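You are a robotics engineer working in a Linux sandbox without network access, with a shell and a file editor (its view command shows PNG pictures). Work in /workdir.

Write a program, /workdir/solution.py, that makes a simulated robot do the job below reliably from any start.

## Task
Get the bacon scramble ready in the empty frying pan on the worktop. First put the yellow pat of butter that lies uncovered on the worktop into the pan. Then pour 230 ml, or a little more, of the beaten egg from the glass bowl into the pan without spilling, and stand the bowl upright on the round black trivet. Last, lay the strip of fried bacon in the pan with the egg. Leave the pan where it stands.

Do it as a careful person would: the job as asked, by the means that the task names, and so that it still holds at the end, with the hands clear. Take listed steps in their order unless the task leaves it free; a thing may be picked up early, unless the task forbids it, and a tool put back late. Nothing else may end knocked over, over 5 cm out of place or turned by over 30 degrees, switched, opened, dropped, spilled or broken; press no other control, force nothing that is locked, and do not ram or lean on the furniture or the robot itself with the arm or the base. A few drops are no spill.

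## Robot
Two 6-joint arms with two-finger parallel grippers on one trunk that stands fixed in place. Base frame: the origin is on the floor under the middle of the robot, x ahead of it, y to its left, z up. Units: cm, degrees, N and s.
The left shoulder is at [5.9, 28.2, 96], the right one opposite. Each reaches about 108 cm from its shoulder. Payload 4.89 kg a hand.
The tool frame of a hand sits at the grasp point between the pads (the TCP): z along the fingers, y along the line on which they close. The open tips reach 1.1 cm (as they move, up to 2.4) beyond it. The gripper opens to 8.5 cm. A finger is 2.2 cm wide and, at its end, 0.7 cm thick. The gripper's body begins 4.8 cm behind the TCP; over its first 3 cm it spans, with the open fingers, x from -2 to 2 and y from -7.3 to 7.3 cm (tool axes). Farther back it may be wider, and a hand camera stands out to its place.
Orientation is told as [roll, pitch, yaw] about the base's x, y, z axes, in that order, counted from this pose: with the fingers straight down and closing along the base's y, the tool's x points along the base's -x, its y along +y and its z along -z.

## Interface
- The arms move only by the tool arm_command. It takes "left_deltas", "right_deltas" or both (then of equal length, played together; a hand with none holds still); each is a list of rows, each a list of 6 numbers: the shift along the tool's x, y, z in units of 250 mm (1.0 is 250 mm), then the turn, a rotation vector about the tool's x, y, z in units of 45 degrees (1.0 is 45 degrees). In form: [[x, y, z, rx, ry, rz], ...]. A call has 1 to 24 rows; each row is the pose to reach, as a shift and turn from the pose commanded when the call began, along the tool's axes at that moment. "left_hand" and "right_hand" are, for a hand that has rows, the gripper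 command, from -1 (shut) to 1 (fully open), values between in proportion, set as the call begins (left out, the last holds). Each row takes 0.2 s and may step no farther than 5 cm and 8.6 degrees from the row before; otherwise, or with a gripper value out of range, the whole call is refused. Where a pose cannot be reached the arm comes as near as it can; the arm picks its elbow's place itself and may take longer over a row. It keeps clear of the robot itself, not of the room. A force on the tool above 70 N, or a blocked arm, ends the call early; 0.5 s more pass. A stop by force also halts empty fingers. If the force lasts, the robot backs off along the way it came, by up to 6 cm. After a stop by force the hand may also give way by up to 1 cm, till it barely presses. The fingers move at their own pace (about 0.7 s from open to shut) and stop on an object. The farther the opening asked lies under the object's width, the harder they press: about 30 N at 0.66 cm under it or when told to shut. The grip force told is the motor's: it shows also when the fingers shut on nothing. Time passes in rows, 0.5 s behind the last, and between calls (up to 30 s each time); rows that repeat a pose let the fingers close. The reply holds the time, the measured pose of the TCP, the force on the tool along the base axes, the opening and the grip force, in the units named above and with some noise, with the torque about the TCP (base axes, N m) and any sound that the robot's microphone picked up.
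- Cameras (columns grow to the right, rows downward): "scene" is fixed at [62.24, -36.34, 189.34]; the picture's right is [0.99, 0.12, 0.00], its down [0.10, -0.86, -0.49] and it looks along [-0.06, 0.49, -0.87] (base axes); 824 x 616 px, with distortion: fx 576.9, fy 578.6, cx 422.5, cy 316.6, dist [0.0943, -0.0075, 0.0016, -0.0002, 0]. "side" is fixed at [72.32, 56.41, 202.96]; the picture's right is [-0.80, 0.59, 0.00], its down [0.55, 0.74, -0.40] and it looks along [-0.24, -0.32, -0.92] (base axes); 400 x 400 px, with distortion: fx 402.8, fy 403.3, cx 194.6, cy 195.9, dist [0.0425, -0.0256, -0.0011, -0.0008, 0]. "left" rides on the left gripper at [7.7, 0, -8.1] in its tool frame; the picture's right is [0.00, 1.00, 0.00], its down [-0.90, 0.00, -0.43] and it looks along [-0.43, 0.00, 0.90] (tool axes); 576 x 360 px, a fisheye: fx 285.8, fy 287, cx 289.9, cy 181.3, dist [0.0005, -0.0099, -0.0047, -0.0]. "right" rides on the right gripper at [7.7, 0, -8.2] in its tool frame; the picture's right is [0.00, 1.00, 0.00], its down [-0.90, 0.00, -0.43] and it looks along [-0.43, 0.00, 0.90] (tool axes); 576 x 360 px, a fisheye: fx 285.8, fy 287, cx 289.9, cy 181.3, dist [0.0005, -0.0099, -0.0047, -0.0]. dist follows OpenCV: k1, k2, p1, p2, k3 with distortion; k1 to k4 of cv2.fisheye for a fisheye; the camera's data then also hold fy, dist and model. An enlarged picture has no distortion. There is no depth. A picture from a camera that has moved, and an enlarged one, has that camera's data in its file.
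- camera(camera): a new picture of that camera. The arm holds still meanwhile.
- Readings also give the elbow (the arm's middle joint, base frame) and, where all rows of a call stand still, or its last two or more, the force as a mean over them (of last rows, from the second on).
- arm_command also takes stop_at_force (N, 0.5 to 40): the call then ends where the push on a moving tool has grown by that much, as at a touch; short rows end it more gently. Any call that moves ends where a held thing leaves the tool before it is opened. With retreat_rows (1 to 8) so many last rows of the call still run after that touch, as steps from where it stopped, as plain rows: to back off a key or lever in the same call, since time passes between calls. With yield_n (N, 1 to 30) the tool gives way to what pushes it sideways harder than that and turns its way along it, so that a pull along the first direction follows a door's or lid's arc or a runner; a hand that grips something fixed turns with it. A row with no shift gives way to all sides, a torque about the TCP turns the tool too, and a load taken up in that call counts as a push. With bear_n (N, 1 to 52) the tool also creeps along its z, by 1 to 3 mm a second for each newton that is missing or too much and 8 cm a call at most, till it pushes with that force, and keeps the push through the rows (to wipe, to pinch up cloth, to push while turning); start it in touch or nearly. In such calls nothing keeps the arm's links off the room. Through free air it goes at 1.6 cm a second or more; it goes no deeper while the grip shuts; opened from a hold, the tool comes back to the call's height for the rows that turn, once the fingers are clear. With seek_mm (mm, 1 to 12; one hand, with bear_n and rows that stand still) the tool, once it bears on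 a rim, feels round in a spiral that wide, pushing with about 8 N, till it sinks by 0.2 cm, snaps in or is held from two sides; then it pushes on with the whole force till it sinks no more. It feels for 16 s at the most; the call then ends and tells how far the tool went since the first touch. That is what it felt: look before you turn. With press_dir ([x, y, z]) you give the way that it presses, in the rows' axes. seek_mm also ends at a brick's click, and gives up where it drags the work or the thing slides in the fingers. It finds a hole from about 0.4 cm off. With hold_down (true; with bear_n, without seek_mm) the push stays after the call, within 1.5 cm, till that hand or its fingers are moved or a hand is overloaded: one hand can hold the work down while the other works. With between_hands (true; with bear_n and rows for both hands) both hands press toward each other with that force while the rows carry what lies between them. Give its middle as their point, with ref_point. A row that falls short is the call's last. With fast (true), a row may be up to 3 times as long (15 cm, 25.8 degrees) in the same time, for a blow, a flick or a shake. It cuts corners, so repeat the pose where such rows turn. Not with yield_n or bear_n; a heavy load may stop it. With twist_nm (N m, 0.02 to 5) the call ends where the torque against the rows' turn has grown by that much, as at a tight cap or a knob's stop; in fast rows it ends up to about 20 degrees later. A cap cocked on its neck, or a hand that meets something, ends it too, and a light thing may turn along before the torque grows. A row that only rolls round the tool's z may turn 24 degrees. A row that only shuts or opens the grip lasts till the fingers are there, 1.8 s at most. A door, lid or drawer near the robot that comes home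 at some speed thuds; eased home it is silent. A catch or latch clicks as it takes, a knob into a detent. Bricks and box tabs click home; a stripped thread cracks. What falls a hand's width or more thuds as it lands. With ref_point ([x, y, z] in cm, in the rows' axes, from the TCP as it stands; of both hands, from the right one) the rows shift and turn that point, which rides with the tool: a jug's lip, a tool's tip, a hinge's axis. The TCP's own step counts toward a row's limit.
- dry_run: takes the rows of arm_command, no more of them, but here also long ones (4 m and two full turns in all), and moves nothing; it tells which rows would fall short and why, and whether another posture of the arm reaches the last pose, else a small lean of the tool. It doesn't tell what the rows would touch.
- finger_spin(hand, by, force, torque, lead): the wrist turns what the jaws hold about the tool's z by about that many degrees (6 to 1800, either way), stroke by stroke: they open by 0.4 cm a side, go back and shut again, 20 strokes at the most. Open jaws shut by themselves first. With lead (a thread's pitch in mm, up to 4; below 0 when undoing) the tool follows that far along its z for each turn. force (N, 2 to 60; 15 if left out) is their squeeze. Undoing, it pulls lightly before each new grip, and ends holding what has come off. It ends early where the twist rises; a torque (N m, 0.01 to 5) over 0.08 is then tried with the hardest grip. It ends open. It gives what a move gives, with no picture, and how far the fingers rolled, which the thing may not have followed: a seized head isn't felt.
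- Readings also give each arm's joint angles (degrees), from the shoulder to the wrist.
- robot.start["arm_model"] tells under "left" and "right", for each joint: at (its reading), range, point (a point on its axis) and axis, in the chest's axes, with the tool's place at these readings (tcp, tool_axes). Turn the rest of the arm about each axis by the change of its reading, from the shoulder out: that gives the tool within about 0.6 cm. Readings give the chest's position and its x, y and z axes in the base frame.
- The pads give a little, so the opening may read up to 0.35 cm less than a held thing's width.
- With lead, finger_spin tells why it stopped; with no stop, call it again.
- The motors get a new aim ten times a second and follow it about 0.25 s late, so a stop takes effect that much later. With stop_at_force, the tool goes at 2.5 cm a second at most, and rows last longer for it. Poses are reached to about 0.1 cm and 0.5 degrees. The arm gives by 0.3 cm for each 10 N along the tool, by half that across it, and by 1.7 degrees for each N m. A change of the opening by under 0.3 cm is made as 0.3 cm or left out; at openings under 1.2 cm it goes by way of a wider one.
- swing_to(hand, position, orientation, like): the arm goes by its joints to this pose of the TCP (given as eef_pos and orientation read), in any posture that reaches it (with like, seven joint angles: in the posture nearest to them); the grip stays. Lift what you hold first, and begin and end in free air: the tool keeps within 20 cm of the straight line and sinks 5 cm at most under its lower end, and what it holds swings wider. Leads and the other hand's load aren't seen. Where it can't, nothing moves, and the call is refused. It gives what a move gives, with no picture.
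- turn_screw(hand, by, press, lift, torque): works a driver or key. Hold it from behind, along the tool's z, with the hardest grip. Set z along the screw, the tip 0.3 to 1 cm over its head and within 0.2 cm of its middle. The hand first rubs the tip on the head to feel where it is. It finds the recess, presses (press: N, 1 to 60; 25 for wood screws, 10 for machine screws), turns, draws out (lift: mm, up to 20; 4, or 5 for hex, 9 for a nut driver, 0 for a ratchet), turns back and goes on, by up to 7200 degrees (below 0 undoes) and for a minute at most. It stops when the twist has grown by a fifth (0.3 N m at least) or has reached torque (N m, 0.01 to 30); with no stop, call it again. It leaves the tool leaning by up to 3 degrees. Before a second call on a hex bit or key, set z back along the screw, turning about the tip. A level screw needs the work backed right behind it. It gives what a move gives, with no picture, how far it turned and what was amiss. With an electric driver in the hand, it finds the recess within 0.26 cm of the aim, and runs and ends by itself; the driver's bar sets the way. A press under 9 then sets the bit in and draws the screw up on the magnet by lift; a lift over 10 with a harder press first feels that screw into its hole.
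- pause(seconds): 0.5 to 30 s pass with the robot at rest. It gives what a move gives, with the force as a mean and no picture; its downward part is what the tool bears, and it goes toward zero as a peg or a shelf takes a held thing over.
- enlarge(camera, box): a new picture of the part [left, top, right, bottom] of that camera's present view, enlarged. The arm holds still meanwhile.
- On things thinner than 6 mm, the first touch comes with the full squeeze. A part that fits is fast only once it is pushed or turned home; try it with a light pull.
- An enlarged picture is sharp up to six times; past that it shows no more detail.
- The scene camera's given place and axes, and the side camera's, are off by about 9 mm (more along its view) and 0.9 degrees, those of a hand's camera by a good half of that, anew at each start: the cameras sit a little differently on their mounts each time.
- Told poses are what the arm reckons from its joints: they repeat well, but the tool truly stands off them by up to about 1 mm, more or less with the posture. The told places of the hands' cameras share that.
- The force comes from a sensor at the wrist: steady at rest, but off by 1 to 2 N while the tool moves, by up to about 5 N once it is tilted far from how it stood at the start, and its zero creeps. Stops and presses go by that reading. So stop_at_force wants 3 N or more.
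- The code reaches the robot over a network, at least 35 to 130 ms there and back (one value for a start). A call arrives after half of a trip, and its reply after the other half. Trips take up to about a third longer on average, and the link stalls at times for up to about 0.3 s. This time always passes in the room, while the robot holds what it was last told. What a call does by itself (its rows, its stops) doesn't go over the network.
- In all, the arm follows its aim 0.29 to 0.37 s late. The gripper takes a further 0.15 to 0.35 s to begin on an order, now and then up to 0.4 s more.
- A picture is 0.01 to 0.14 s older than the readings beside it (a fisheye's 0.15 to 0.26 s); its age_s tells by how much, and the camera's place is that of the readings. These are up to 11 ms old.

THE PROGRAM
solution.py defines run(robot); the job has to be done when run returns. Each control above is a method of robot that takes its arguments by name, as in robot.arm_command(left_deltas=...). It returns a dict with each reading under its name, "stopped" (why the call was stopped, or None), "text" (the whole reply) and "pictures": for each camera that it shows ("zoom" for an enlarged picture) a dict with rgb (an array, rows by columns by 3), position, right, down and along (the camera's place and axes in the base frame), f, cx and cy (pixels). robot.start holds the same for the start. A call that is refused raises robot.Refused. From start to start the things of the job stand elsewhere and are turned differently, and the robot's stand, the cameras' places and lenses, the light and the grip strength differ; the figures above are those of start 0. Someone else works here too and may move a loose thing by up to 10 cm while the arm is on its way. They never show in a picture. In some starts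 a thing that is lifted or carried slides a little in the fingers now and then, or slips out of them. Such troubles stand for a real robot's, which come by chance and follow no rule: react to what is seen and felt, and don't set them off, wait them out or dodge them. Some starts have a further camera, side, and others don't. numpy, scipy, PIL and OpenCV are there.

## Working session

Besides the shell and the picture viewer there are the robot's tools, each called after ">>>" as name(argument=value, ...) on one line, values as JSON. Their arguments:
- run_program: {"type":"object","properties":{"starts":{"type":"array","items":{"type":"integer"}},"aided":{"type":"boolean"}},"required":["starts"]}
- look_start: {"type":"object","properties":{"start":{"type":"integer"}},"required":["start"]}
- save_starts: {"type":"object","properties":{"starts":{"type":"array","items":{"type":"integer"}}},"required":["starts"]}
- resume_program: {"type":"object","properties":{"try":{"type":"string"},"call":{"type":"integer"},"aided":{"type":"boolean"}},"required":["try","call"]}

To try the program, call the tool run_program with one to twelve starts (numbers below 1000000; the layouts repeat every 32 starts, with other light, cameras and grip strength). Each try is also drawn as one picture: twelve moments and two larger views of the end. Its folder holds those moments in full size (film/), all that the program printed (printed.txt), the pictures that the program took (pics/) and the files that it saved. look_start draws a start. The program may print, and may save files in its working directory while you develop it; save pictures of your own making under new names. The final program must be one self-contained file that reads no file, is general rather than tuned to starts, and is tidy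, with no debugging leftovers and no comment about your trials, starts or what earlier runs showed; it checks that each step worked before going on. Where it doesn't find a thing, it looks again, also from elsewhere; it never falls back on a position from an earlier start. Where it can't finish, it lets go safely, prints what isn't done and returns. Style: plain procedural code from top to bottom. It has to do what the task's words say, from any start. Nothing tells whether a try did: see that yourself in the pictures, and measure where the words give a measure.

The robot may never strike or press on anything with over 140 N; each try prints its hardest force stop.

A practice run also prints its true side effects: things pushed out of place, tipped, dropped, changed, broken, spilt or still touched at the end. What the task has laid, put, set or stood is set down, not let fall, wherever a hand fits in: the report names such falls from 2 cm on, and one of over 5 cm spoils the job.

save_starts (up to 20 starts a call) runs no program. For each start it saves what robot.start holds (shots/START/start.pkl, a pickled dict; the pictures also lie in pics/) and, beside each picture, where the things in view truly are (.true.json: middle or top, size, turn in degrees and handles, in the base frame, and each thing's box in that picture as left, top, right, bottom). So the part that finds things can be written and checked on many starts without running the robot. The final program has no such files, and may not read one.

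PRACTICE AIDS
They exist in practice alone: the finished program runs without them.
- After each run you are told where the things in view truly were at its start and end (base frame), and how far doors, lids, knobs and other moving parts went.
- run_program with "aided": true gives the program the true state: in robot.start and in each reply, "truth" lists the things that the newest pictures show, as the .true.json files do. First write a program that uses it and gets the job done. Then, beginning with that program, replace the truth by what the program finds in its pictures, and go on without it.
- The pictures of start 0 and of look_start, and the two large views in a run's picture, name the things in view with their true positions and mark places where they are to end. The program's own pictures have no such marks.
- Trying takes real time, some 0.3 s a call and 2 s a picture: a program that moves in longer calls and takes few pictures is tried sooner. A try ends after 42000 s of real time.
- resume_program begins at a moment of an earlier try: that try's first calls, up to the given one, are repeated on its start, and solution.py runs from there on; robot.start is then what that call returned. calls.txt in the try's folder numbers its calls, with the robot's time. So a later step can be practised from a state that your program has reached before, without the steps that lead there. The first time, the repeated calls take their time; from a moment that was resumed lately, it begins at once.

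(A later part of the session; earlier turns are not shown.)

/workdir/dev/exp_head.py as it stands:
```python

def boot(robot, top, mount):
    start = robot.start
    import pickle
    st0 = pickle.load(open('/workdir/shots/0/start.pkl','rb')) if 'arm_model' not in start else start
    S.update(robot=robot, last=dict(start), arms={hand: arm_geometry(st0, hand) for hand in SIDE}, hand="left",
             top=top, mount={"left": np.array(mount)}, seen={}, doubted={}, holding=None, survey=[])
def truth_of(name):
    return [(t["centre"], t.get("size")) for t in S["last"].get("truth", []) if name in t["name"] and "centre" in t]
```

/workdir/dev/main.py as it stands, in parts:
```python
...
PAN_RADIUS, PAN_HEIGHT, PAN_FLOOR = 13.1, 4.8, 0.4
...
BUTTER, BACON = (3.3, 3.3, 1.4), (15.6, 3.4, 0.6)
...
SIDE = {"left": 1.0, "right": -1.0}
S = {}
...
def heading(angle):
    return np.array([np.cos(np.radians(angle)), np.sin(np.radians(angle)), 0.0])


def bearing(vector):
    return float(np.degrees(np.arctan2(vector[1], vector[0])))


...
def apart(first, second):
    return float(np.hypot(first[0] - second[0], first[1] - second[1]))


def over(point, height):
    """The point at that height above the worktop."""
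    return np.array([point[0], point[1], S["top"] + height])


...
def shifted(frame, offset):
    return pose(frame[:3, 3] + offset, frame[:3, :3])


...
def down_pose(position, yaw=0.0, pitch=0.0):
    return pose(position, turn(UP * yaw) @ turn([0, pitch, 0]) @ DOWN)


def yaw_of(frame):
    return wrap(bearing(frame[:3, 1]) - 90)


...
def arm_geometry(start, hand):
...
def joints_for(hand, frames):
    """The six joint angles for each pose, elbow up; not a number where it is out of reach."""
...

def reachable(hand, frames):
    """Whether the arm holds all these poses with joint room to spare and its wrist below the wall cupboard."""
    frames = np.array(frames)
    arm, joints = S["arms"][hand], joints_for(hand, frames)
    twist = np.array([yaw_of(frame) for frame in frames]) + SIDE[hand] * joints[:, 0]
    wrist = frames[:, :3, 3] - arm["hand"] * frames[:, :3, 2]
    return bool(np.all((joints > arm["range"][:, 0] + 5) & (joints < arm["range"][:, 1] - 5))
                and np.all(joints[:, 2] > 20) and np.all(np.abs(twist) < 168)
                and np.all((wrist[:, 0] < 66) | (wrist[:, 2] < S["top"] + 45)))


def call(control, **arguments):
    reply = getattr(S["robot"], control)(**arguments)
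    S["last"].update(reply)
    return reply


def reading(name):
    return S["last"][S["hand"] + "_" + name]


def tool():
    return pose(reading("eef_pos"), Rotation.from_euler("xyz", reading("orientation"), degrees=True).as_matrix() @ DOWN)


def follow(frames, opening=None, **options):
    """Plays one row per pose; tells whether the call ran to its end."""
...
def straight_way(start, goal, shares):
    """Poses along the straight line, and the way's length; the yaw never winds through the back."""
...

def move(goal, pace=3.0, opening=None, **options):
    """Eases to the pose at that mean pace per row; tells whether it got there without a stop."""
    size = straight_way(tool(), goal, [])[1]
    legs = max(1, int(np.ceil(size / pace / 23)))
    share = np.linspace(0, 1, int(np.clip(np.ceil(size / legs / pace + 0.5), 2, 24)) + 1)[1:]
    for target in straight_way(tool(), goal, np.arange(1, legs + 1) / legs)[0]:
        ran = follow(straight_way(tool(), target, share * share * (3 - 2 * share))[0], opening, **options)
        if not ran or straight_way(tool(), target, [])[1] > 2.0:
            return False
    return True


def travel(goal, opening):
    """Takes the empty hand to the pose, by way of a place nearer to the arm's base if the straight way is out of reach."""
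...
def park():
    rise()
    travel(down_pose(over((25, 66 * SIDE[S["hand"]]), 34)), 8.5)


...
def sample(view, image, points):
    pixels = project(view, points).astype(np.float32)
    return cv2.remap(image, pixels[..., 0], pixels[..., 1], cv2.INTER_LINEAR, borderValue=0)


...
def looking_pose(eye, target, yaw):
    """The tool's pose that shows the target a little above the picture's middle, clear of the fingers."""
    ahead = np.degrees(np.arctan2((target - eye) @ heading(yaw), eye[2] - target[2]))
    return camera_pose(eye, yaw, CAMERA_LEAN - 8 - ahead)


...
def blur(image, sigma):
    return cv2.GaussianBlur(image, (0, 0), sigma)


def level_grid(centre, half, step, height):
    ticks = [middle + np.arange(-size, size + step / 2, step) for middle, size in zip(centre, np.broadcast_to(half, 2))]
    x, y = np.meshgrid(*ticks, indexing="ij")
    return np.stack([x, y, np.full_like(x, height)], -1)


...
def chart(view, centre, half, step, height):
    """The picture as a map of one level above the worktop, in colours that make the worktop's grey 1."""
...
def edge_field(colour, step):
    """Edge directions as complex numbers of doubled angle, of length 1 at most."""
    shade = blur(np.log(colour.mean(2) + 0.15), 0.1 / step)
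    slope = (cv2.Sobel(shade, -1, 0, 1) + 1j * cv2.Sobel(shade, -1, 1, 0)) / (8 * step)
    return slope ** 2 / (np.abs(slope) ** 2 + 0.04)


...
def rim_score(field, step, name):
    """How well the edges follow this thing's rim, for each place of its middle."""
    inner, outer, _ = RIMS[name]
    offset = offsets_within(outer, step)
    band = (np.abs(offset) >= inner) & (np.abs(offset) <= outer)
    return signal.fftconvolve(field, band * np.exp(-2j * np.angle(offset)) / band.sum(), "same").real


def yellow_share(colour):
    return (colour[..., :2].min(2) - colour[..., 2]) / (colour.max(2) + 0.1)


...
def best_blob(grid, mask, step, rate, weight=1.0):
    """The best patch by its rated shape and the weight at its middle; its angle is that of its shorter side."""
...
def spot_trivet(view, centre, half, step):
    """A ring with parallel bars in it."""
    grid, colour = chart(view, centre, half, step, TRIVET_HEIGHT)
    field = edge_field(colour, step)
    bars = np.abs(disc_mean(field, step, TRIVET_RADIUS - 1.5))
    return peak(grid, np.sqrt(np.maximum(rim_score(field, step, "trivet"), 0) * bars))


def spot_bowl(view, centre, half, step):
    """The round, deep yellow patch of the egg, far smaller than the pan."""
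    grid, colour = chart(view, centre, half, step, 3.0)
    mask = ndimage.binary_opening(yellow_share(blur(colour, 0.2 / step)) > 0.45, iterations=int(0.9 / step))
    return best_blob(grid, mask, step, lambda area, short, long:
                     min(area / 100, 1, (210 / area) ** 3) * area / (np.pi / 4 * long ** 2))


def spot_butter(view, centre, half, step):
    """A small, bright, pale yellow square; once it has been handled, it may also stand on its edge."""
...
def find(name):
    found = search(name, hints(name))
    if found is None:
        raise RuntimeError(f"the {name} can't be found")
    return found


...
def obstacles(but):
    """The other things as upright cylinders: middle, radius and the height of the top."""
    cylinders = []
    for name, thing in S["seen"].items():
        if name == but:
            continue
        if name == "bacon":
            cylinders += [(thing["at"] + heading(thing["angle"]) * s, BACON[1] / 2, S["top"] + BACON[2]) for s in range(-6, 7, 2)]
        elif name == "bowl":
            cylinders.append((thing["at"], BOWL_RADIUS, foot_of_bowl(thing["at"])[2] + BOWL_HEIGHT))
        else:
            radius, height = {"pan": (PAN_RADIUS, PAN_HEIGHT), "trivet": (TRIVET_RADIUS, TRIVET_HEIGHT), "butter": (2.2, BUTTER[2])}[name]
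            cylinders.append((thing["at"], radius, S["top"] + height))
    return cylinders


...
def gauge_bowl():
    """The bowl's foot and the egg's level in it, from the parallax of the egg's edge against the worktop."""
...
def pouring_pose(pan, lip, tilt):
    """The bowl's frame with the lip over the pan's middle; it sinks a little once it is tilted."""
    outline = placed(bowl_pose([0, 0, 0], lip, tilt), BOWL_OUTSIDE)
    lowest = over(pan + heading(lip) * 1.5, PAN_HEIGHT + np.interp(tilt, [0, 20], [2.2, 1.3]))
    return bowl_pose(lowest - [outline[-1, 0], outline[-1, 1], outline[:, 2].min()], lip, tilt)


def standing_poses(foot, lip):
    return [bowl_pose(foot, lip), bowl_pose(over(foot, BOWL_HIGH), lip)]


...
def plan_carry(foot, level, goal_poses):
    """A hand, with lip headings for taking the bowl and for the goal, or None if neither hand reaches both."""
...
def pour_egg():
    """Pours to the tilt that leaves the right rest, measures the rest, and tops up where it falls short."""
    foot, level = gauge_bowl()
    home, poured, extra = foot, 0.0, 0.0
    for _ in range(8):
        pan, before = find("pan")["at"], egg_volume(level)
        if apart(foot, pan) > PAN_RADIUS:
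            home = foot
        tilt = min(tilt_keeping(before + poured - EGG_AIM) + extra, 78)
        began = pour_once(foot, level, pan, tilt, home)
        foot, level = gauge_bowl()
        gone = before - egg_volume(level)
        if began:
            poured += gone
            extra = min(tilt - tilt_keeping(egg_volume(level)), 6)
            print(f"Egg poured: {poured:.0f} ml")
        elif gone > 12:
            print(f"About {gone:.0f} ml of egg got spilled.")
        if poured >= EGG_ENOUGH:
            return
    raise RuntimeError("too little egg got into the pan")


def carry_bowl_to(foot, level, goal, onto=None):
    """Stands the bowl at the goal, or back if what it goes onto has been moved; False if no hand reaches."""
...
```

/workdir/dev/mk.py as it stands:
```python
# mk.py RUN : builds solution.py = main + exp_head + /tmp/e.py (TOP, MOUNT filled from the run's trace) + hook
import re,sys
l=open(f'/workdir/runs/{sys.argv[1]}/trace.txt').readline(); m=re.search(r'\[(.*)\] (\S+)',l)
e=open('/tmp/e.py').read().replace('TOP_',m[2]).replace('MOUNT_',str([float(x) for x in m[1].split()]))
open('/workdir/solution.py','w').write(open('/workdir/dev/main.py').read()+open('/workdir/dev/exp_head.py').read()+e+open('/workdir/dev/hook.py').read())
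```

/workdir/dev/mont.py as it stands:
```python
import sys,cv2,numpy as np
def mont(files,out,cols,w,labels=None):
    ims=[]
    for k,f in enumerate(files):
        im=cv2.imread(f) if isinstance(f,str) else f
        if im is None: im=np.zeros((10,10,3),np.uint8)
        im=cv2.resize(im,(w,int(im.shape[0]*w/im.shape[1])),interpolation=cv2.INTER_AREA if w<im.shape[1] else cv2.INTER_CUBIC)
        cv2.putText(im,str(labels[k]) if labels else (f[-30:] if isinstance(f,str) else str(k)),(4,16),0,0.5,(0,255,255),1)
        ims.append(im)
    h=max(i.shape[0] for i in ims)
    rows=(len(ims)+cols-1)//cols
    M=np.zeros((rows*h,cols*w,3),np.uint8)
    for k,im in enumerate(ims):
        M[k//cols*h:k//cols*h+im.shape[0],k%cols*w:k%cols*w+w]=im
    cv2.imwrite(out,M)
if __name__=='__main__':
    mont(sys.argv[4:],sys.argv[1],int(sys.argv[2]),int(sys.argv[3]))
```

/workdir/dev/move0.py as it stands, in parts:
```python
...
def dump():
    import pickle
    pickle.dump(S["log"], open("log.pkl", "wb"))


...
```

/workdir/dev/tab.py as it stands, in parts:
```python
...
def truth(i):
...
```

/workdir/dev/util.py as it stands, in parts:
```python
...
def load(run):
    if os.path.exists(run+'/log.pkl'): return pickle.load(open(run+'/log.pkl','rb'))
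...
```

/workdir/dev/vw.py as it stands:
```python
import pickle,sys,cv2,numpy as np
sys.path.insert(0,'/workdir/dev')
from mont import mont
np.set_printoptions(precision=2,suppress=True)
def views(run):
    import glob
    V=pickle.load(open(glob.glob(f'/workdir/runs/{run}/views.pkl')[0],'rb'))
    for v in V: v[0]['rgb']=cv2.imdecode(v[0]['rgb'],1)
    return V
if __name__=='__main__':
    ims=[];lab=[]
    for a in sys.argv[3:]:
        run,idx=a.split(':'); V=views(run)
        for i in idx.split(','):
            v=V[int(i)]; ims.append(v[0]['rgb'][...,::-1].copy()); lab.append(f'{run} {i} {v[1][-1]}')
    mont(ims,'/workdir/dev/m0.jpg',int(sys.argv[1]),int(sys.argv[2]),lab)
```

```bash
cd /workdir/dev; cat > /tmp/d.py <<'E'
import pickle,numpy as np,sys,glob,re
sys.path.insert(0,'/workdir/dev'); import main as M
np.set_printoptions(precision=1,suppress=True)
st=pickle.load(open('/workdir/shots/18/start.pkl','rb'))
M.S.update(arms={h:M.arm_geometry(st,h) for h in M.SIDE},top=91)
def links(hand,F):
    arm,side=M.S['arms'][hand],M.SIDE[hand]
    j=np.radians(M.joints_for(hand,F[None])[0]); sw=-side*j[0]
    out=np.array([np.cos(sw),np.sin(sw),0]); ac=np.cross(M.UP,out)
    sh=arm['base']+ac*arm['offset']; el=sh+arm['upper']*(np.sin(j[1])*out+np.cos(j[1])*M.UP)
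    en=el+arm['fore']*(np.sin(j[1]+j[2])*out+np.cos(j[1]+j[2])*M.UP)
    wr=F[:3,3]-arm['hand']*F[:3,2]
    return sh,el,en,wr
P=links('right',M.down_pose([25,-66,125])); print(P)
seg=np.linspace(P[0],P[1],40)
def d(F):
    L=links('left',F)
    return [np.linalg.norm(seg-p,axis=1).min() for p in (L[2],L[3],F[:3,3])]
for r in sorted(glob.glob('/workdir/runs/021*')+glob.glob('/workdir/runs/015*')):
    V=pickle.load(open(r+'/views.pkl','rb'))
    ds=[(d(v[2]),i,v[2]) for i,v in enumerate(V) if v[2][1,3]<-10 and not np.isnan(d(v[2])[0])]
    ds.sort(key=lambda x:min(x[0]))
    stops=[l[:110] for l in open(r+'/trace.txt') if 'STOP' in l and 'None' in l.split('STOP')[1][:25]]
    print(r[-11:],[(np.round(a,1).tolist(),i,round(M.yaw_of(F))) for a,i,F in ds[:2]],len(stops),stops[:1])
E
python3 /tmp/d.py 2>&1 | cut -c1-260
```

```text
(array([ 19.1, -39.1,  96. ]), array([ 15.1, -20.9, 134.2]), array([ 22.9, -56.2, 149.2]), array([ 25. , -66. , 149.2]))
015_start10 [([24.4, 30.5, 29.1], 47, 20), ([24.6, 31.2, 29.2], 45, 20)] 0 []
015_start12 [([12.7, 19.3, 27.8], 51, -150), ([21.9, 28.8, 31.8], 44, -150)] 0 []
015_start13 [([12.5, 14.7, 28.7], 47, -150), ([20.2, 24.8, 31.8], 44, -150)] 0 []
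015_start14 [([21.6, 28.5, 25.5], 49, -150), ([22.0, 27.4, 26.8], 41, 20)] 2 ['362 STOP None None [ 38.46 -36.1  104.02] off 0.83 w 8.53\n']
015_start17 [([12.9, 20.0, 27.4], 51, -150), ([28.1, 34.7, 33.5], 49, -150)] 0 []
/015_start2 [([7.4, 9.6, 22.9], 47, -150), ([15.2, 19.8, 26.1], 44, -150)] 1 ['453 STOP None stopped in row 1 (left hand): the held thing left the tool;  [56.14  5.89 93.44] off 0.06 w 3.6\n']
/015_start5 [([7.7, 12.1, 23.3], 47, -150), ([16.1, 21.7, 26.7], 44, -150)] 1 ['486 STOP None stopped in row 1 (left hand): the held thing left the tool;  [46.3  -6.25 93.55] off 0.02 w 3.12']
/015_start9 [([7.6, 15.9, 18.6], 51, -150), ([14.1, 21.7, 22.0], 44, -150)] 4 ['377 STOP None None [ 36.82 -33.61 104.04] off 1.37 w 8.53\n']
021_start16 [([35.0, 41.0, 41.5], 3, 0), ([39.0, 44.7, 40.4], 5, 60)] 0 []
021_start18 [([16.0, 23.1, 23.7], 44, -140), ([22.7, 26.9, 27.7], 41, 20)] 21 ['317 STOP None None [ 41.59 -31.41 105.01] off 1.1 w 8.52\n']
021_start19 [([27.6, 32.2, 35.6], 45, 90), ([35.2, 41.2, 41.5], 3, 0)] 0 []
021_start20 [([15.2, 16.2, 30.4], 47, -150), ([20.4, 23.3, 32.5], 44, -150)] 1 ['337 STOP None None [ 42.33 -15.81 104.15] off 2.46 w 8.51\n']
021_start21 [([15.8, 22.5, 25.6], 47, -150), ([16.2, 21.5, 25.0], 44, -126)] 2 ['335 STOP None None [ 40.36 -23.12 104.84] off 1.37 w 8.51\n']
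021_start22 [([35.1, 41.1, 41.5], 3, 0), ([35.2, 40.7, 44.1], 44, 90)] 0 []
021_start23 [([14.6, 20.5, 30.6], 51, -150), ([23.6, 30.1, 34.5], 44, -150)] 0 []
021_start25 [([21.8, 27.9, 26.2], 47, 20), ([22.1, 28.7, 26.5], 45, 20)] 0 []
021_start26 [([14.5, 15.8, 29.7], 47, -150), ([19.8, 22.9, 31.8], 44, -150)] 1 ['335 STOP None None [ 42.21 -16.89 104.1 ] off 2.51 w 8.51\n']
021_start27 [([27.6, 33.0, 33.0], 58, 20), ([27.7, 33.6, 33.0], 56, 20)] 0 []
021_start28 [([35.2, 41.2, 41.6], 3, 0), ([35.7, 42.5, 36.7], 5, 60)] 0 []
021_start30 [([9.6, 16.0, 24.6], 52, -150), ([18.7, 25.4, 28.6], 45, -150)] 0 []
```

View /workdir/runs/022_start18/film.png

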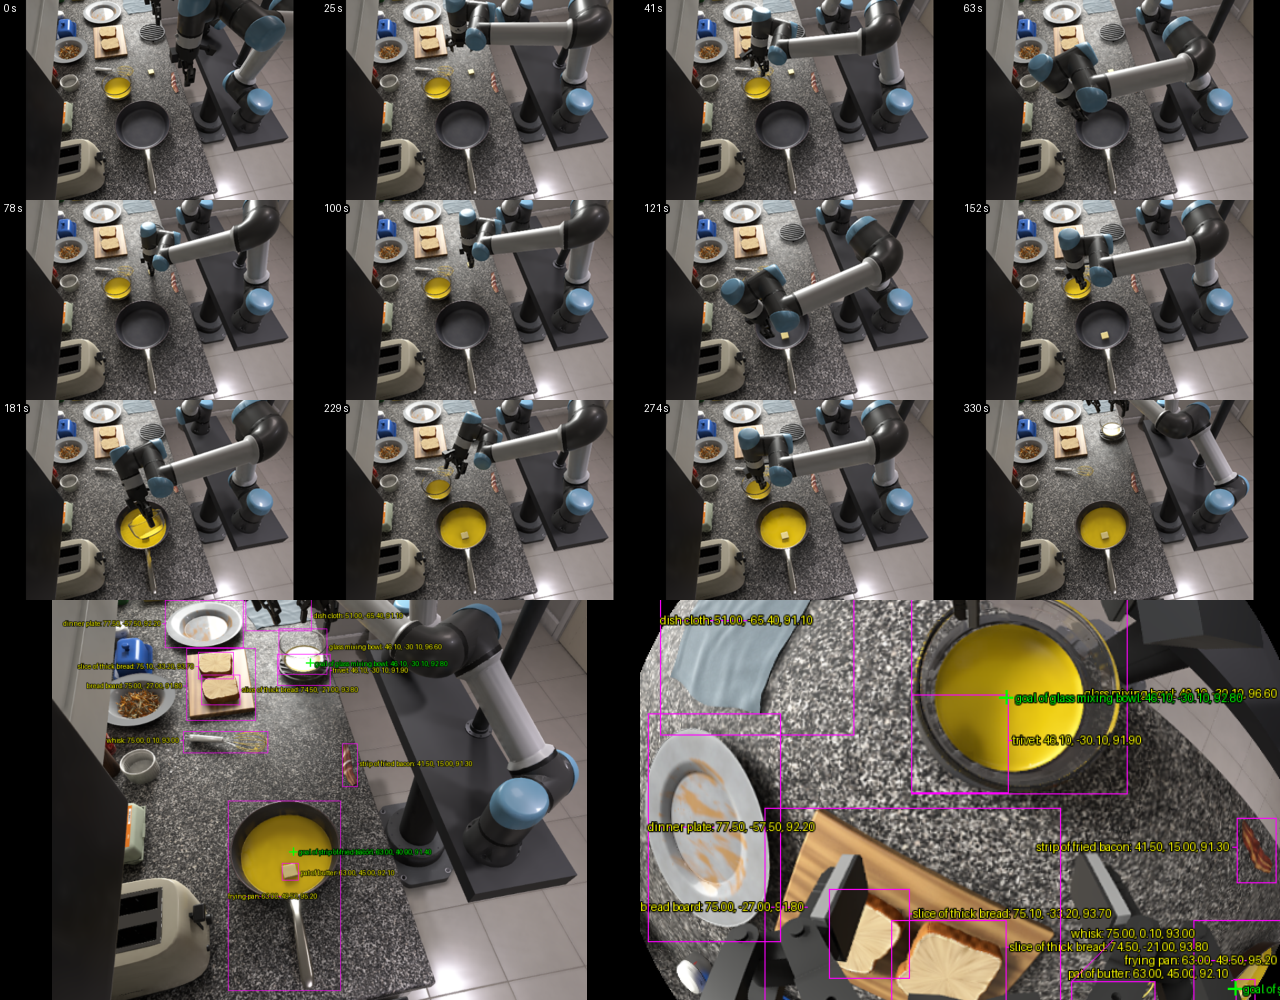

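```bash
cd /workdir; cat > /tmp/e.py <<'E'
def run(robot):
    boot(robot, TOP_, MOUNT_)
    print(tool()[:3,3], reading("orientation"))
    def show(r): print([l[:250] for l in r["text"].split("\n") if not l.startswith(("left_","right_","chest","time"))], r["left_eef_pos"], r["left_orientation"])
    g=shifted(tool(),[1.5,1.5,2.0])
    follow([g]); show(S["last"])
    try:
        show(call("swing_to", hand="left", position=[48,0,120], orientation=[0,0,-60]))
    except Exception as e: print("refused", e)
E
python3 dev/mk.py 021_start18; sed -n 186,190p runs/021_start18/calls.txt
```

```text
186 317.3 s arm_command
187 318.4 s pause
188 318.5 s camera
189 319.5 s arm_command
190 323.6 s arm_command
```

>>> resume_program(try="021_start18", call=189)

```text
start 18: the program ran to its end; ended at 323 s after 2 calls; force stops 0; side effects: none; picture: runs/023_start18/film.png
truly, at the start (base frame, cm): pat of butter middle [53.0, 5.0, 91.7]; pan top [63.0, 40.0, 91.4], turned 90.0 degrees; glass mixing bowl middle [73.0, 15.0, 94.8], turned -90.0 degrees; frying pan middle [63.0, 49.5, 95.2], turned 90.0 degrees; trivet top [46.1, -30.1, 92.8], turned -28.0 degrees; strip of fried bacon middle [41.5, 15.0, 91.3], turned -95.0 degrees; trivet middle [46.1, -30.1, 91.9], turned -28.0 degrees; whisk middle [75.0, 0.1, 93.0], turned 159.0 degrees; slice of thick bread middle [74.5, -21.0, 93.8]; bread board middle [75.0, -27.0, 91.8], turned -90.0 degrees
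truly, at the end (base frame, cm): pat of butter middle [63.0, 45.0, 92.1]; pan top [63.0, 40.0, 91.4], turned 90.0 degrees; glass mixing bowl middle [46.1, -30.1, 96.6], turned -90.0 degrees; frying pan middle [63.0, 49.5, 95.2], turned 90.0 degrees; trivet top [46.1, -30.1, 92.8], turned -28.0 degrees; strip of fried bacon middle [41.5, 15.0, 91.3], turned -95.0 degrees; whisk middle [75.0, 0.1, 93.0], turned 159.0 degrees; trivet middle [46.1, -30.1, 91.9], turned -28.0 degrees; dish cloth middle [51.0, -65.4, 91.1], its own corners [[38.9, -55.8, 91.1], [41.0, -76.2, 91.1], [61.7, -74.2, 91.5], [59.6, -53.9, 91.1]], 100% lying open; slice of thick bread middle [74.5, -21.0, 93.8]
[ 41.6  -31.41 105.02] [-0.6, 16.3, -139.9]
["left joints allow a turn about the tool's z of: [90.0, -250.0]"] [43.11, -29.92, 107.0] [-0.6, 16.3, -139.9]
[] [47.98, 0.02, 120.04] [0.1, 0.0, -59.9]
```

```bash
cd /workdir/dev; cat > /tmp/ed.py <<'E'
s=open('/workdir/dev/main.py').read()
def rep(a,b):
    global s
    assert s.count(a)==1,(s.count(a),a)
    s=s.replace(a,b)
rep('''def reachable(hand, frames):
    """Whether the arm holds all these poses with joint room to spare and its wrist below the wall cupboard."""
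    frames = np.array(frames)
    arm, joints = S["arms"][hand], joints_for(hand, frames)
''','''def arm_point(hand, joints, upper, fore):
    """The point that lies these shares along the upper arm and the forearm."""
    arm, (swing, shoulder, elbow) = S["arms"][hand], np.radians(joints[:, :3].T)
    in_plane = upper * arm["upper"] * np.exp(1j * shoulder) + fore * arm["fore"] * np.exp(1j * (shoulder + elbow))
    from_above = (in_plane.imag + 1j * arm["offset"]) * np.exp(-1j * SIDE[hand] * swing)
    return arm["base"] + np.stack([from_above.real, from_above.imag, in_plane.real], -1)


def parking_pose(hand):
    return down_pose(over((25, 66 * SIDE[hand]), 34))


def reachable(hand, frames):
    """Whether the arm holds all these poses with joint room to spare, clear of the wall cupboard and the parked arm."""
    frames, other = np.array(frames), "left" if hand == "right" else "right"
    arm, joints = S["arms"][hand], joints_for(hand, frames)
    parked = arm_point(other, joints_for(other, parking_pose(other)[None]), np.linspace(0, 1, 12), 0)
''')
rep('''                and np.all((wrist[:, 0] < 66) | (wrist[:, 2] < S["top"] + 45)))
''','''                and np.all((wrist[:, 0] < 66) | (wrist[:, 2] < S["top"] + 45))
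                and np.all(np.linalg.norm(arm_point(hand, joints, 1, 1)[:, None] - parked, axis=2) > 19.5))
''')
rep('''        ran = follow(straight_way(tool(), target, share * share * (3 - 2 * share))[0], opening, **options)
        if not ran or straight_way(tool(), target, [])[1] > 2.0:
            return False
    return True
''','''        start = tool()
        ran = follow(straight_way(start, target, share * share * (3 - 2 * share))[0], opening, **options)
        if "out of reach" in S["last"]["text"]:
            step_back(start)
        if not ran or straight_way(tool(), target, [])[1] > 2.0:
            return False
    return True
''')
rep('''def move(goal, pace=3.0''','''def step_back(towards):
    """Leaves the edge of the arm's room in one row, as the tiny first rows of an eased move would stick there."""
    follow(straight_way(tool(), towards, [3.0 / max(straight_way(tool(), towards, [])[1], 3.0)])[0])


def move(goal, pace=3.0''')
rep('''    travel(down_pose(over((25, 66 * SIDE[S["hand"]]), 34)), 8.5)''','''    travel(parking_pose(S["hand"]), 8.5)''')
open('/workdir/dev/main.py','w').write(s)
E
python3 /tmp/ed.py; cat tab.py | head -30; cat > /tmp/d2.py <<'E'
import pickle,numpy as np,sys
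sys.path.insert(0,'/workdir/dev'); import main as M
from tab import truth
st=pickle.load(open('/workdir/shots/18/start.pkl','rb'))
M.S.update(arms={h:M.arm_geometry(st,h) for h in M.SIDE},top=91)
print(M.arm_point('right',M.joints_for('right',M.parking_pose('right')[None]),np.array([0,1]),0))
print(M.arm_point('left',np.array([[59.6,53.7,25.3,76.5,106.4,-82.3]]),1,1))
print(truth(18))
E
python3 /tmp/d2.py 2>&1 | tail -5 | cut -c1-900
```

```text
import json,pickle,glob,numpy as np
def truth(i):
    T={}
    for c in ['scene','left','right','side']:
        try: d=json.load(open(f'/workdir/shots/{i}/pics/000_{c}.true.json'))
        except: continue
        for t in d['things']:
            n=t['name']+('_top' if 'top' in t else '')
            T.setdefault(n,t)
    return T
if __name__=='__main__':
  for i in range(40):
    s=pickle.load(open(f'shots/{i}/start.pkl','rb'))
    T=truth(i)
    f=lambda n,k='centre':tuple(T[n][k][:2])+(T[n].get('yaw'),) if n in T else None
    print(i,len(s['pictures']),'but',f('pat of butter')[:2],'pan',f('pan_top','top'),'bowl',f('glass mixing bowl')[:2],'triv',f('trivet_top','top')[:2],'bac',f('strip of fried bacon'),T['glass mixing bowl']['size'],T['glass mixing bowl']['foot_top_z'][0])
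[[ 19.08261388 -39.1109514   96.01      ]
 [ 15.06965619 -20.87576913 134.1852194 ]]
[[ 31.24428758 -27.50592681 128.65220721]]
{'pat of butter': {'name': 'pat of butter', 'centre': [53.0, 5.0, 91.7], 'corners': [[54.7, 3.5, 91.5], [54.4, 6.8, 91.5], [51.3, 6.4, 91.4], [51.6, 3.2, 91.4]], 'top_z': 92.4, 'box': [375, 212, 396, 232]}, 'pan_top': {'name': 'pan', 'top': [63.0, 40.0, 91.4], 'size': [16.4, 16.4], 'yaw': 90.0}, 'glass mixing bowl': {'name': 'glass mixing bowl', 'centre': [73.0, 15.0, 94.8], 'size': [15.4, 15.4, 7.5], 'yaw': -90.0, 'tilt': 0, 'foot_top_z': [91.0, 98.5], 'box': [232, 222, 325, 309]}, 'frying pan': {'name': 'frying pan', 'centre': [63.0, 49.5, 95.2], 'size': [45.3, 26.2, 8.3], 'yaw': 90.0, 'tilt': 0, 'foot_top_z': [91.0, 99.3], 'handles': [[63.0, 65.0, 97.8]], 'box': [271, 309, 444, 601]}, 'trivet_top': {'name': 'trivet', 'top': [46.1, -30.1, 92.8], 'size': [12.2, 12.2], 'yaw': -28.0}, 'strip of fried bacon': {'name': 'strip of fried bacon', 'centre': [41.5, 15.0, 91.3], 'size': [15.6, 3.4
```

```bash
cd /workdir/dev; cat > /tmp/d3.py <<'E'
import pickle,numpy as np,sys
sys.path.insert(0,'/workdir/dev'); import main as M
from tab import truth
st=pickle.load(open('/workdir/shots/18/start.pkl','rb'))
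M.S.update(arms={h:M.arm_geometry(st,h) for h in M.SIDE},top=91,hand='left')
def lookplan(target,height,offsets,yaws):
    for back in (0,4,8,13,20):
        for hand in ('left','right'):
            eye=M.over(target,height)+back*M.heading(M.bearing(M.S['arms'][hand]['base']-target))
            for yaw in (*yaws,-60*M.SIDE[hand],60*M.SIDE[hand]):
                if M.reachable(hand,[M.looking_pose(eye+o,target,yaw) for o in offsets]): return back,hand[0],yaw
for i in range(32):
    T=truth(i); A=np.array
    pan=M.over(T['pan_top']['top'],4.8); bowl=M.over(T['glass mixing bowl']['centre'],0); tr=M.over(T['trivet_top']['top'],1.8)
    bac=T['strip of fried bacon']
    M.S['seen']={'pan':{'at':pan},'bowl':{'at':bowl},'trivet':{'at':tr},'bacon':{'at':A(bac['centre']),'angle':bac['yaw']}}
    p1=M.plan_carry(bowl,3.5,lambda lip:[M.pouring_pose(pan,lip,t) for t in np.linspace(0,60,6)])
    p2=M.plan_carry(bowl,2,lambda lip:M.standing_poses(tr,lip))
    off=[M.heading(a)*7 for a in (60,-60,180)]
    print(i,tr[:2],p1,p2,lookplan(tr+[0,0,1],24,off,(-150,0)),lookplan(tr,24,[0*M.UP],(-150,0)),end=' |\n' if i%2 else ' | ')
E
python3 /tmp/d3.py | tr -d "'" | sed 's/  */ /g'
```

```text
0 [ 52.3 -18.6] (left, -70, -70) (left, -70, -70) (0, l, 60.0) (0, l, -150) | 1 [ 46.8 -27.7] (left, -70, -70) (left, -70, -70) (0, l, 60.0) (0, l, 60.0) |
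2 [ 46.1 -20.8] (left, -70, -70) (left, -70, -70) (0, l, 60.0) (0, l, 0) | 3 [ 58.2 -21.2] (left, -70, -70) (left, -70, -70) (0, r, -150) (0, l, -150) |
4 [ 51.4 -39.1] (left, -70, -70) (left, -70, -70) (0, r, -150) (0, r, -150) | 5 [ 47.5 -23.3] (left, -70, -70) (left, -70, -70) (0, l, 60.0) (0, l, 60.0) |
6 [ 54.1 -27.4] (left, -70, -70) (left, -70, -70) (0, r, -150) (0, l, -150) | 7 [ 49.4 -19.9] (left, -70, -70) (left, -70, -70) (0, l, 60.0) (0, l, 0) |
8 [ 49.7 -35.6] (left, -70, -70) (left, -70, -70) (0, r, -150) (0, l, 60.0) | 9 [ 44.4 -31.7] (left, -70, -70) (left, -70, -70) (0, r, -150) (0, l, 60.0) |
10 [ 50.1 -39.5] (left, -70, -70) (left, -70, -70) (0, r, -150) (0, r, -150) | 11 [ 51.9 -15.6] (left, -70, -70) (left, -70, -70) (0, l, 60.0) (0, l, -150) |
12 [ 53.9 -27.9] (left, -70, -70) (left, -70, -70) (0, r, -150) (0, l, -150) | 13 [ 51.2 -18. ] (left, -70, -70) (left, -70, -70) (0, l, 60.0) (0, l, -150) |
14 [ 46.6 -34.7] (left, -70, -70) (left, -70, -70) (0, r, -150) (0, l, 60.0) | 15 [ 51.8 -42.8] (left, -70, -70) (right, 0, 0) (0, r, -150) (0, r, -150) |
16 [ 51.1 -19.4] (left, -70, -70) (left, -70, -70) (0, l, 60.0) (0, l, -150) | 17 [ 53.8 -29.7] (left, -70, -70) (left, -70, -70) (0, r, -150) (0, l, 60.0) |
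18 [ 46.1 -30.1] (left, -70, -70) (left, -70, -70) (0, r, -150) (0, l, 60.0) | 19 [ 46.3 -43.4] (left, -70, -70) (left, -70, -70) (0, r, -150) (0, r, -150) |
20 [ 49. -13.2] (left, -70, -70) (left, -70, -70) (0, l, 60.0) (0, l, -150) | 21 [ 44.4 -21.9] (left, -70, -70) (left, -70, -70) (0, l, 60.0) (0, l, 0) |
22 [ 52.1 -40.5] (left, -70, -70) (left, -70, -60) (0, r, -150) (0, r, -150) | 23 [ 56.2 -24.9] (left, -70, -70) (left, -70, -70) (0, r, -150) (0, l, -150) |
24 [ 56.3 -34.7] (left, -70, -70) (left, -70, -70) (0, r, -150) (0, r, -150) | 25 [ 47.2 -40.4] (left, -70, -70) (left, -70, -70) (0, r, -150) (0, r, -150) |
26 [ 49.2 -14.1] (left, -50, -70) (left, -50, -70) (0, l, 60.0) (0, l, -150) | 27 [ 52.6 -33.9] (left, -70, -70) (left, -70, -70) (0, r, -150) (0, l, 60.0) |
28 [ 51.8 -33.7] (left, -70, -70) (left, -70, -70) (0, r, -150) (0, l, 60.0) | 29 [ 53. -13.2] (left, -70, -70) (left, -70, -70) (0, l, 60.0) (0, l, -150) |
30 [ 50.6 -26.9] (left, -70, -70) (left, -70, -70) (0, r, -150) (0, l, 60.0) | 31 [ 43.1 -14.1] (left, -70, -70) (left, -70, -70) (0, l, 0) (0, l, 0) |
```

```bash
cd /workdir/dev; cat > /tmp/d4.py <<'E'
import pickle,numpy as np,sys,glob
sys.path.insert(0,'/workdir/dev'); import main as M
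from vw import views
from tab import truth
for r in sorted(glob.glob('/workdir/runs/021*')+glob.glob('/workdir/runs/015*')):
    r=r.split('/')[-1]; V=views(r); tr=np.array(truth(int(r.split('start')[1])%32)['trivet_top']['top'])
    for i,v in enumerate(V):
        if 'search' in v[1] and 'gauge_bowl' in v[1] and 'bowl' in v[5] and M.apart(v[5]['bowl'],tr)<3:
            M.S.update(top=v[6],seen={})
            f=M.spot_trivet(v[0],tr,24,0.125)
            grid,colour=M.chart(v[0],tr,24,0.125,1.8)
            sc=M.rim_score(M.edge_field(colour,0.125),0.125,'trivet'); d=np.linalg.norm(grid[...,:2]-tr[:2],axis=2)
            b=M.spot_bowl(v[0],tr,24,0.125)
            print(r,i,'spot %.2f off %.1f'%(f['score'],M.apart(f['at'],tr)),'rim near %.2f far %.2f'%(sc[d<1.2].max(),sc[(d>2.5)&(d<12)].max()),'bowl %.2f %.1f'%(b['score'],M.apart(b['at'],tr)))
            break
E
python3 /tmp/d4.py
```

```text
015_start10 48 spot 0.14 off 1.2 rim near 0.31 far 0.31 bowl 0.99 0.3
015_start12 44 spot 0.13 off 7.0 rim near 0.25 far 0.28 bowl 0.99 0.1
015_start13 44 spot 0.14 off 7.0 rim near 0.31 far 0.30 bowl 1.00 0.3
015_start14 44 spot 0.16 off 20.0 rim near 0.29 far 0.28 bowl 0.99 0.1
015_start17 44 spot 0.17 off 19.5 rim near 0.26 far 0.28 bowl 1.01 0.1
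015_start2 44 spot 0.14 off 19.1 rim near 0.28 far 0.28 bowl 1.00 0.3
015_start5 44 spot 0.15 off 5.0 rim near 0.29 far 0.27 bowl 1.00 0.1
015_start9 44 spot 0.17 off 14.2 rim near 0.29 far 0.33 bowl 1.00 0.1
021_start18 44 spot 0.14 off 1.1 rim near 0.29 far 0.28 bowl 1.00 0.1
021_start19 49 spot 0.16 off 1.6 rim near 0.37 far 0.29 bowl 1.00 1.3
021_start20 44 spot 0.15 off 19.0 rim near 0.25 far 0.27 bowl 1.01 0.2
021_start21 44 spot 0.17 off 1.4 rim near 0.38 far 0.27 bowl 1.00 0.3
021_start22 48 spot 0.15 off 1.1 rim near 0.32 far 0.28 bowl 1.00 0.1
021_start23 44 spot 0.14 off 6.6 rim near 0.29 far 0.27 bowl 1.01 0.4
021_start25 48 spot 0.19 off 2.3 rim near 0.30 far 0.36 bowl 1.01 0.2
021_start26 44 spot 0.12 off 19.1 rim near 0.25 far 0.30 bowl 0.99 0.2
021_start27 59 spot 0.16 off 2.9 rim near 0.27 far 0.31 bowl 0.99 0.4
021_start30 45 spot 0.14 off 17.8 rim near 0.26 far 0.30 bowl 0.98 0.4
```

```bash
cd /workdir/dev; cat > /tmp/ed.py <<'E'
s=open('/workdir/dev/main.py').read()
def rep(a,b):
    global s
    assert s.count(a)==1,(s.count(a),a)
    s=s.replace(a,b)
rep('''        elif name == "bowl":
            cylinders.append(''','''        elif name == "pan" and but == "bowl" and apart(S["seen"]["bowl"]["at"], thing["at"]) < PAN_RADIUS / 2:
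            cylinders += [(thing["at"] + heading(a) * (PAN_RADIUS - 0.8), 0.8, S["top"] + PAN_HEIGHT) for a in range(0, 360, 6)]
        elif name == "bowl":
            cylinders.append(''')
rep('''        foot, level = gauge_bowl()
        if apart(foot, trivet) < 2.5:
            return
        if attempt < 6 and not carry_bowl_to(foot, level, trivet, onto="trivet"):
''','''        if apart(find("bowl")["at"], trivet) < 2.5:
            return
        if attempt == 6:
            break
        foot, level = gauge_bowl()
        if not carry_bowl_to(foot, level, trivet, onto="trivet"):
''')
open('/workdir/dev/main.py','w').write(s)
E
python3 /tmp/ed.py
cat > bset.py <<'E'
# builds a data set of views in which the butter's true place is known
import pickle,numpy as np,sys,glob,re
sys.path.insert(0,'/workdir/dev'); import main as M
from vw import views
from tab import truth
D=[]
for r in sorted(glob.glob('/workdir/runs/0[1-9]*/views.pkl')):
    r=r.split('/')[-2]
    if r[:3] not in sys.argv[1:]: continue
    V=views(r); T=truth(int(r.split('start')[1])%32)
    b0=np.array(T['pat of butter']['centre']); pan=np.array(T['pan_top']['top'])
    moved=False
    for i,v in enumerate(V):
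        if 'still_under_hand' in v[1]: moved=True
        if 'gauge_bowl' in v[1]: break
        if v[1][-1]=='look_from' and 'calibrate' not in v[1]:
            at=pan+[0,5,0.7] if moved else b0
            D.append(dict(run=r,i=i,view=v[0],top=v[6],at=at,moved=moved,stack=v[1]))
pickle.dump(D,open('/tmp/bset.pkl','wb')); print(len(D))
E
python3 bset.py 011 015 021
cat > /tmp/b1.py <<'E'
import pickle,numpy as np,sys,cv2
sys.path.insert(0,'/workdir/dev'); import main as M
D=pickle.load(open('/tmp/bset.pkl','rb')); tiles=[]; done=set()
for d in D:
    if M.apart(d['view']['position'],d['at'])<9 and (d['run'],d['moved']) not in done:
        done.add((d['run'],d['moved']))
        g=M.level_grid(d['at'],4.9,0.1,d['top']+1.4); t=M.sample(d['view'],d['view']['rgb'],g)[::-1,::-1,::-1].copy()
        cv2.putText(t,d['run'].split('start')[1],(1,12),0,0.45,(0,0,255),1); tiles.append(t)
while len(tiles)%10: tiles.append(tiles[0]*0)
cv2.imwrite('m0.jpg',np.vstack([np.hstack(tiles[i:i+10]) for i in range(0,len(tiles),10)]))
E
python3 /tmp/b1.py
```

```text
248
```

View /workdir/dev/m0.jpg

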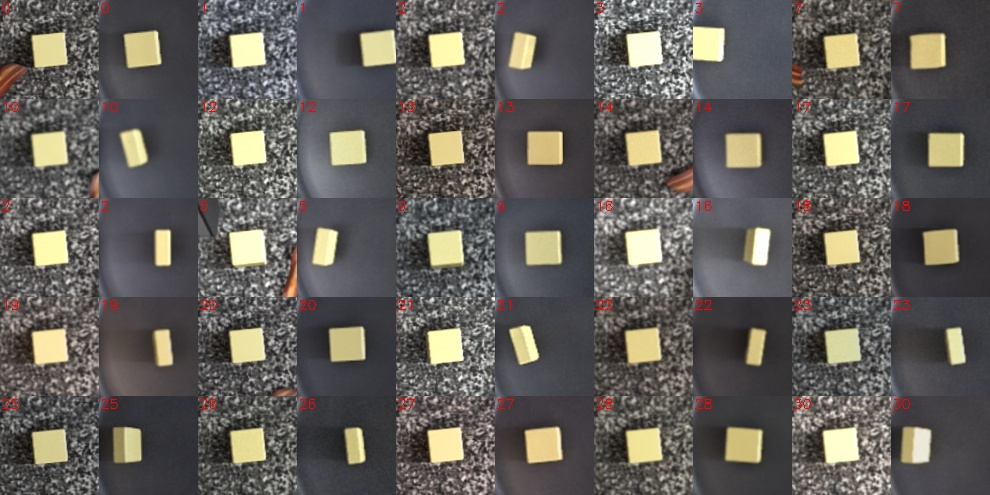

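```bash
cd /workdir/dev; cat > /tmp/b2.py <<'E'
import pickle,numpy as np,sys,cv2
sys.path.insert(0,'/workdir/dev'); import main as M
np.set_printoptions(precision=2,suppress=True)
D=pickle.load(open('/tmp/bset.pkl','rb')); done=set(); out=[]
for d in D:
    if M.apart(d['view']['position'],d['at'])<9 and (d['run'],d['moved']) not in done:
        done.add((d['run'],d['moved'])); M.S.update(top=d['top'],seen={'butter':1} if d['moved'] else {})
        f=M.spot_butter(d['view'],d['at'],24,0.125)
        grid,col=M.chart(d['view'],d['at'],24,0.125,1.4); raw=M.sample(d['view'],d['view']['rgb'],grid).astype(float)
        near=np.linalg.norm(grid[...,:2]-d['at'][:2],axis=2)<(5 if d['moved'] else 1.3)
        m=near&(raw[...,1]>np.percentile(raw[...,1][near],96 if d['moved'] else 10))|(near&(raw[...,1]>253))
        out.append('%s%s %.2f/%.0f %s %s'%(d['run'].split('start')[1],'P' if d['moved'] else 'W',f['score'],M.apart(f['at'],d['at']),np.median(raw[m],0).astype(int),np.median(col[m],0).round(1)))
for i in range(0,len(out),2): print(' | '.join(out[i:i+2]))
E
python3 /tmp/b2.py
```

```text
0W 0.83/0 [229 219 154] [2.8 2.7 2. ] | 0P 0.71/1 [221 209 148] [3.  2.9 2.1]
1W 0.84/0 [255 254 195] [2.7 2.6 1.9] | 1P 0.76/3 [232 225 167] [3.  2.9 2.1]
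2W 0.77/0 [255 250 174] [2.8 2.9 2. ] | 2P 0.74/2 [247 232 165] [2.9 2.8 1.9]
3W 0.36/1 [255 255 228] [2.3 2.2 2. ] | 3P 0.66/4 [255 255 187] [2.9 2.9 2.1]
7W 0.76/0 [235 217 143] [3.  2.9 2. ] | 7P 0.73/1 [223 205 138] [3.1 3.  2.1]
10W 0.79/0 [239 231 163] [2.6 2.5 1.8] | 10P 0.73/1 [244 237 173] [3.1 3.  2.1]
12W 0.86/0 [255 255 188] [2.6 2.6 2. ] | 12P 0.74/0 [233 231 173] [2.9 2.9 2.2]
13W 0.87/0 [233 212 143] [2.7 2.7 1.9] | 13P 0.83/0 [218 194 133] [2.7 2.6 1.8]
14W 0.76/0 [239 218 148] [2.8 2.7 1.9] | 14P 0.77/0 [220 203 148] [3.3 3.2 2.3]
17W 0.85/0 [255 252 177] [2.6 2.6 1.8] | 17P 0.81/1 [216 203 140] [3.  2.8 2. ]
2W 0.76/0 [255 252 176] [2.8 2.9 2. ] | 2P 0.83/1 [253 236 166] [2.9 2.8 2. ]
5W 0.77/0 [255 255 208] [2.3 2.3 1.9] | 5P 0.73/2 [254 254 195] [3.2 3.2 2.4]
9W 0.74/0 [238 234 166] [2.3 2.3 1.6] | 9P 0.76/0 [218 209 152] [2.7 2.6 1.8]
16W 0.13/17 [255 255 222] [2.2 2.3 2. ] | 16P 0.00/34 [255 255 253] [2.4 2.5 2.5]
18W 0.83/0 [240 224 154] [2.6 2.6 1.8] | 18P 0.74/0 [197 180 122] [3.  2.9 2. ]
19W 0.85/0 [254 234 169] [2.5 2.5 1.9] | 19P 0.64/1 [239 219 154] [2.9 2.9 2.1]
20W 0.80/0 [237 228 165] [2.9 2.8 2. ] | 20P 0.74/0 [205 194 139] [3.  2.9 2. ]
21W 0.85/0 [255 255 189] [2.6 2.6 2. ] | 21P 0.70/2 [255 254 189] [3.3 3.3 2.4]
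22W 0.78/0 [232 213 141] [2.6 2.6 1.8] | 22P 0.65/1 [216 198 131] [3.  3.  2.1]
23W 0.82/0 [216 216 164] [2.6 2.6 2. ] | 23P 0.70/1 [231 231 173] [3.1 3.1 2.3]
25W 0.78/0 [212 204 143] [2.7 2.6 1.8] | 25P 0.81/2 [215 211 155] [3.3 3.3 2.5]
26W 0.79/0 [231 221 150] [2.9 2.8 1.9] | 26P 0.64/1 [214 207 151] [3.  2.9 2.1]
27W 0.84/0 [255 237 171] [2.5 2.5 1.8] | 27P 0.69/0 [240 214 152] [3.1 3.1 2.2]
28W 0.80/0 [242 230 154] [2.6 2.5 1.8] | 28P 0.68/0 [212 200 137] [3.  3.  2.2]
30W 0.06/22 [255 255 208] [2.2 2.3 2. ] | 30P 0.65/3 [237 233 217] [3.1 3.1 3. ]
```

```bash
cd /workdir/dev; cat > /tmp/b3.py <<'E'
import pickle,numpy as np,sys,cv2
sys.path.insert(0,'/workdir/dev'); import main as M
from main import *
np.set_printoptions(precision=2,suppress=True)
D=pickle.load(open('/tmp/bset.pkl','rb'))
def parts(view,centre,half,step,kind):
    grid, colour = chart(view, centre, half, step, BUTTER[2])
    colour = blur(colour, 0.08 / step)
    red, green, blue = np.moveaxis(colour, 2, 0)
    yellow = (yellow_share(colour) > 0.1) & (red - green < green - blue) & (green > 0.8)
    if kind==0:
        m=yellow; floor=0.1
    else:
        m=yellow|(colour.min(2)>kind); floor=0.4
    mask = ndimage.binary_opening(m, np.ones((3, 3)), iterations=max(1, int(0.3 / step)))
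    buttery = np.clip(green - 1.1, 0, 1) * np.clip(1.5 - 2 * (red - green) / np.maximum(green - blue, floor), 0, 1)
    return grid,mask,blur(buttery,0.25/step)
for kind in (0,1.5,1.7):
    tr={};fa=[]
    for d in D:
        S.update(top=d['top']); step=0.125
        c=np.append(d['view']['position'][:2],0)
        grid,mask,w=parts(d['view'],c,26,step,kind)
        near=np.linalg.norm(grid[...,:2]-d['at'][:2],axis=2)<(6 if d['moved'] else 3)
        def sc(w,edge):
            widths=np.array([3.3,1.7,2.4] if edge else [3.3])
            return best_blob(grid,mask,step,lambda area,short,long: area/(short*long)*np.exp(-np.abs(np.log(short/widths)).min()-abs(np.log(long/3.3))),w)
        if apart(c,d['at'])<9:
            f=sc(w*near,d['moved']); tr.setdefault((d['run'][4:].replace('start',''),d['moved']),[]).append((f['score'],0 if d['moved'] else apart(f['at'],d['at'])))
        f=sc(w*~near,True); f0=sc(w*~near,False); fa.append((round(f['score'],2),round(f0['score'],2),d['run'],d['i'],f['at'][:2].round().tolist()))
    lo=sorted((round(min(s for s,e in v),2),k) for k,v in tr.items())
    print(kind,'true low',lo[:7],'err',np.percentile([e for v in tr.values() for s,e in v if s>0.5 and e>0],[50,90,100]))
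    print('  false',sorted(fa,reverse=True)[:7],max(x[1] for x in fa))
E
python3 /tmp/b3.py | tr -d "'"
```

```text
0 true low [(0.0, (16, False)), (0.0, (16, True)), (0.0, (3, False)), (0.0, (30, False)), (0.62, (19, True)), (0.62, (21, True)), (0.63, (10, True))] err [0.09 0.18 0.27]
  false [(0.6, 0.33, 011_start2, 11, [72.0, 9.0]), (0.57, 0.36, 021_start26, 6, [72.0, 24.0]), (0.51, 0.51, 021_start18, 12, [84.0, 52.0]), (0.51, 0.51, 015_start14, 12, [84.0, 40.0]), (0.47, 0.47, 015_start9, 11, [68.0, 21.0]), (0.46, 0.24, 011_start7, 8, [81.0, 13.0]), (0.43, 0.41, 011_start3, 5, [78.0, -21.0])] 0.51
1.5 true low [(0.25, (16, True)), (0.56, (3, True)), (0.62, (21, True)), (0.63, (10, True)), (0.63, (2, True)), (0.66, (19, True)), (0.66, (22, True))] err [0.07 0.13 0.2 ]
  false [(0.76, 0.42, 021_start28, 12, [84.0, 51.0]), (0.76, 0.41, 021_start22, 16, [89.0, 46.0]), (0.75, 0.54, 021_start16, 49, [89.0, 41.0]), (0.75, 0.41, 021_start23, 12, [89.0, 46.0]), (0.69, 0.6, 021_start16, 34, [89.0, 41.0]), (0.66, 0.48, 011_start3, 23, [89.0, 51.0]), (0.64, 0.4, 015_start5, 7, [84.0, 41.0])] 0.6
1.7 true low [(0.25, (16, True)), (0.62, (21, True)), (0.63, (10, True)), (0.63, (2, True)), (0.65, (19, True)), (0.66, (22, True)), (0.66, (26, True))] err [0.08 0.13 0.2 ]
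  false [(0.73, 0.57, 021_start19, 17, [84.0, 41.0]), (0.71, 0.61, 021_start19, 10, [36.0, -45.0]), (0.71, 0.56, 021_start16, 34, [89.0, 41.0]), (0.69, 0.6, 021_start16, 45, [89.0, 41.0]), (0.67, 0.56, 021_start16, 40, [40.0, -32.0]), (0.67, 0.55, 021_start16, 30, [89.0, 40.0]), (0.67, 0.49, 021_start16, 49, [89.0, 41.0])] 0.63
```

```bash
cd /workdir/dev; cat > /tmp/b4.py <<'E'
exec(open('/tmp/b3.py').read().split('for kind in')[0])
L=[('021_start28',12,84,51),('021_start22',16,89,46),('021_start16',49,89,41),('021_start16',34,89,41),('015_start5',7,84,41),('021_start19',17,84,41),('021_start19',10,36,-45),('021_start16',40,40,-32),('011_start2',11,72,9),('021_start26',6,72,24)]
L+=[(d['run'],d['i'],*d['at'][:2]) for d in D if d['run']=='021_start16' and d['moved'] and apart(d['view']['position'],d['at'])<9][:5]
tiles=[]
for r,i,x,y in L:
    d=[d for d in D if d['run']==r and d['i']==i][0]
    g=M.level_grid((x,y),7.9,0.1,d['top']+1.4); t=M.sample(d['view'],d['view']['rgb'],g)[::-1,::-1,::-1].copy()
    cv2.putText(t,r.split('start')[1]+':'+str(i),(1,12),0,0.45,(0,0,255),1); tiles.append(t)
while len(tiles)%5: tiles.append(tiles[0]*0)
cv2.imwrite('m0.jpg',np.vstack([np.hstack(tiles[i:i+5]) for i in range(0,len(tiles),5)]))
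E
python3 /tmp/b4.py
```

```text
(no output)
```

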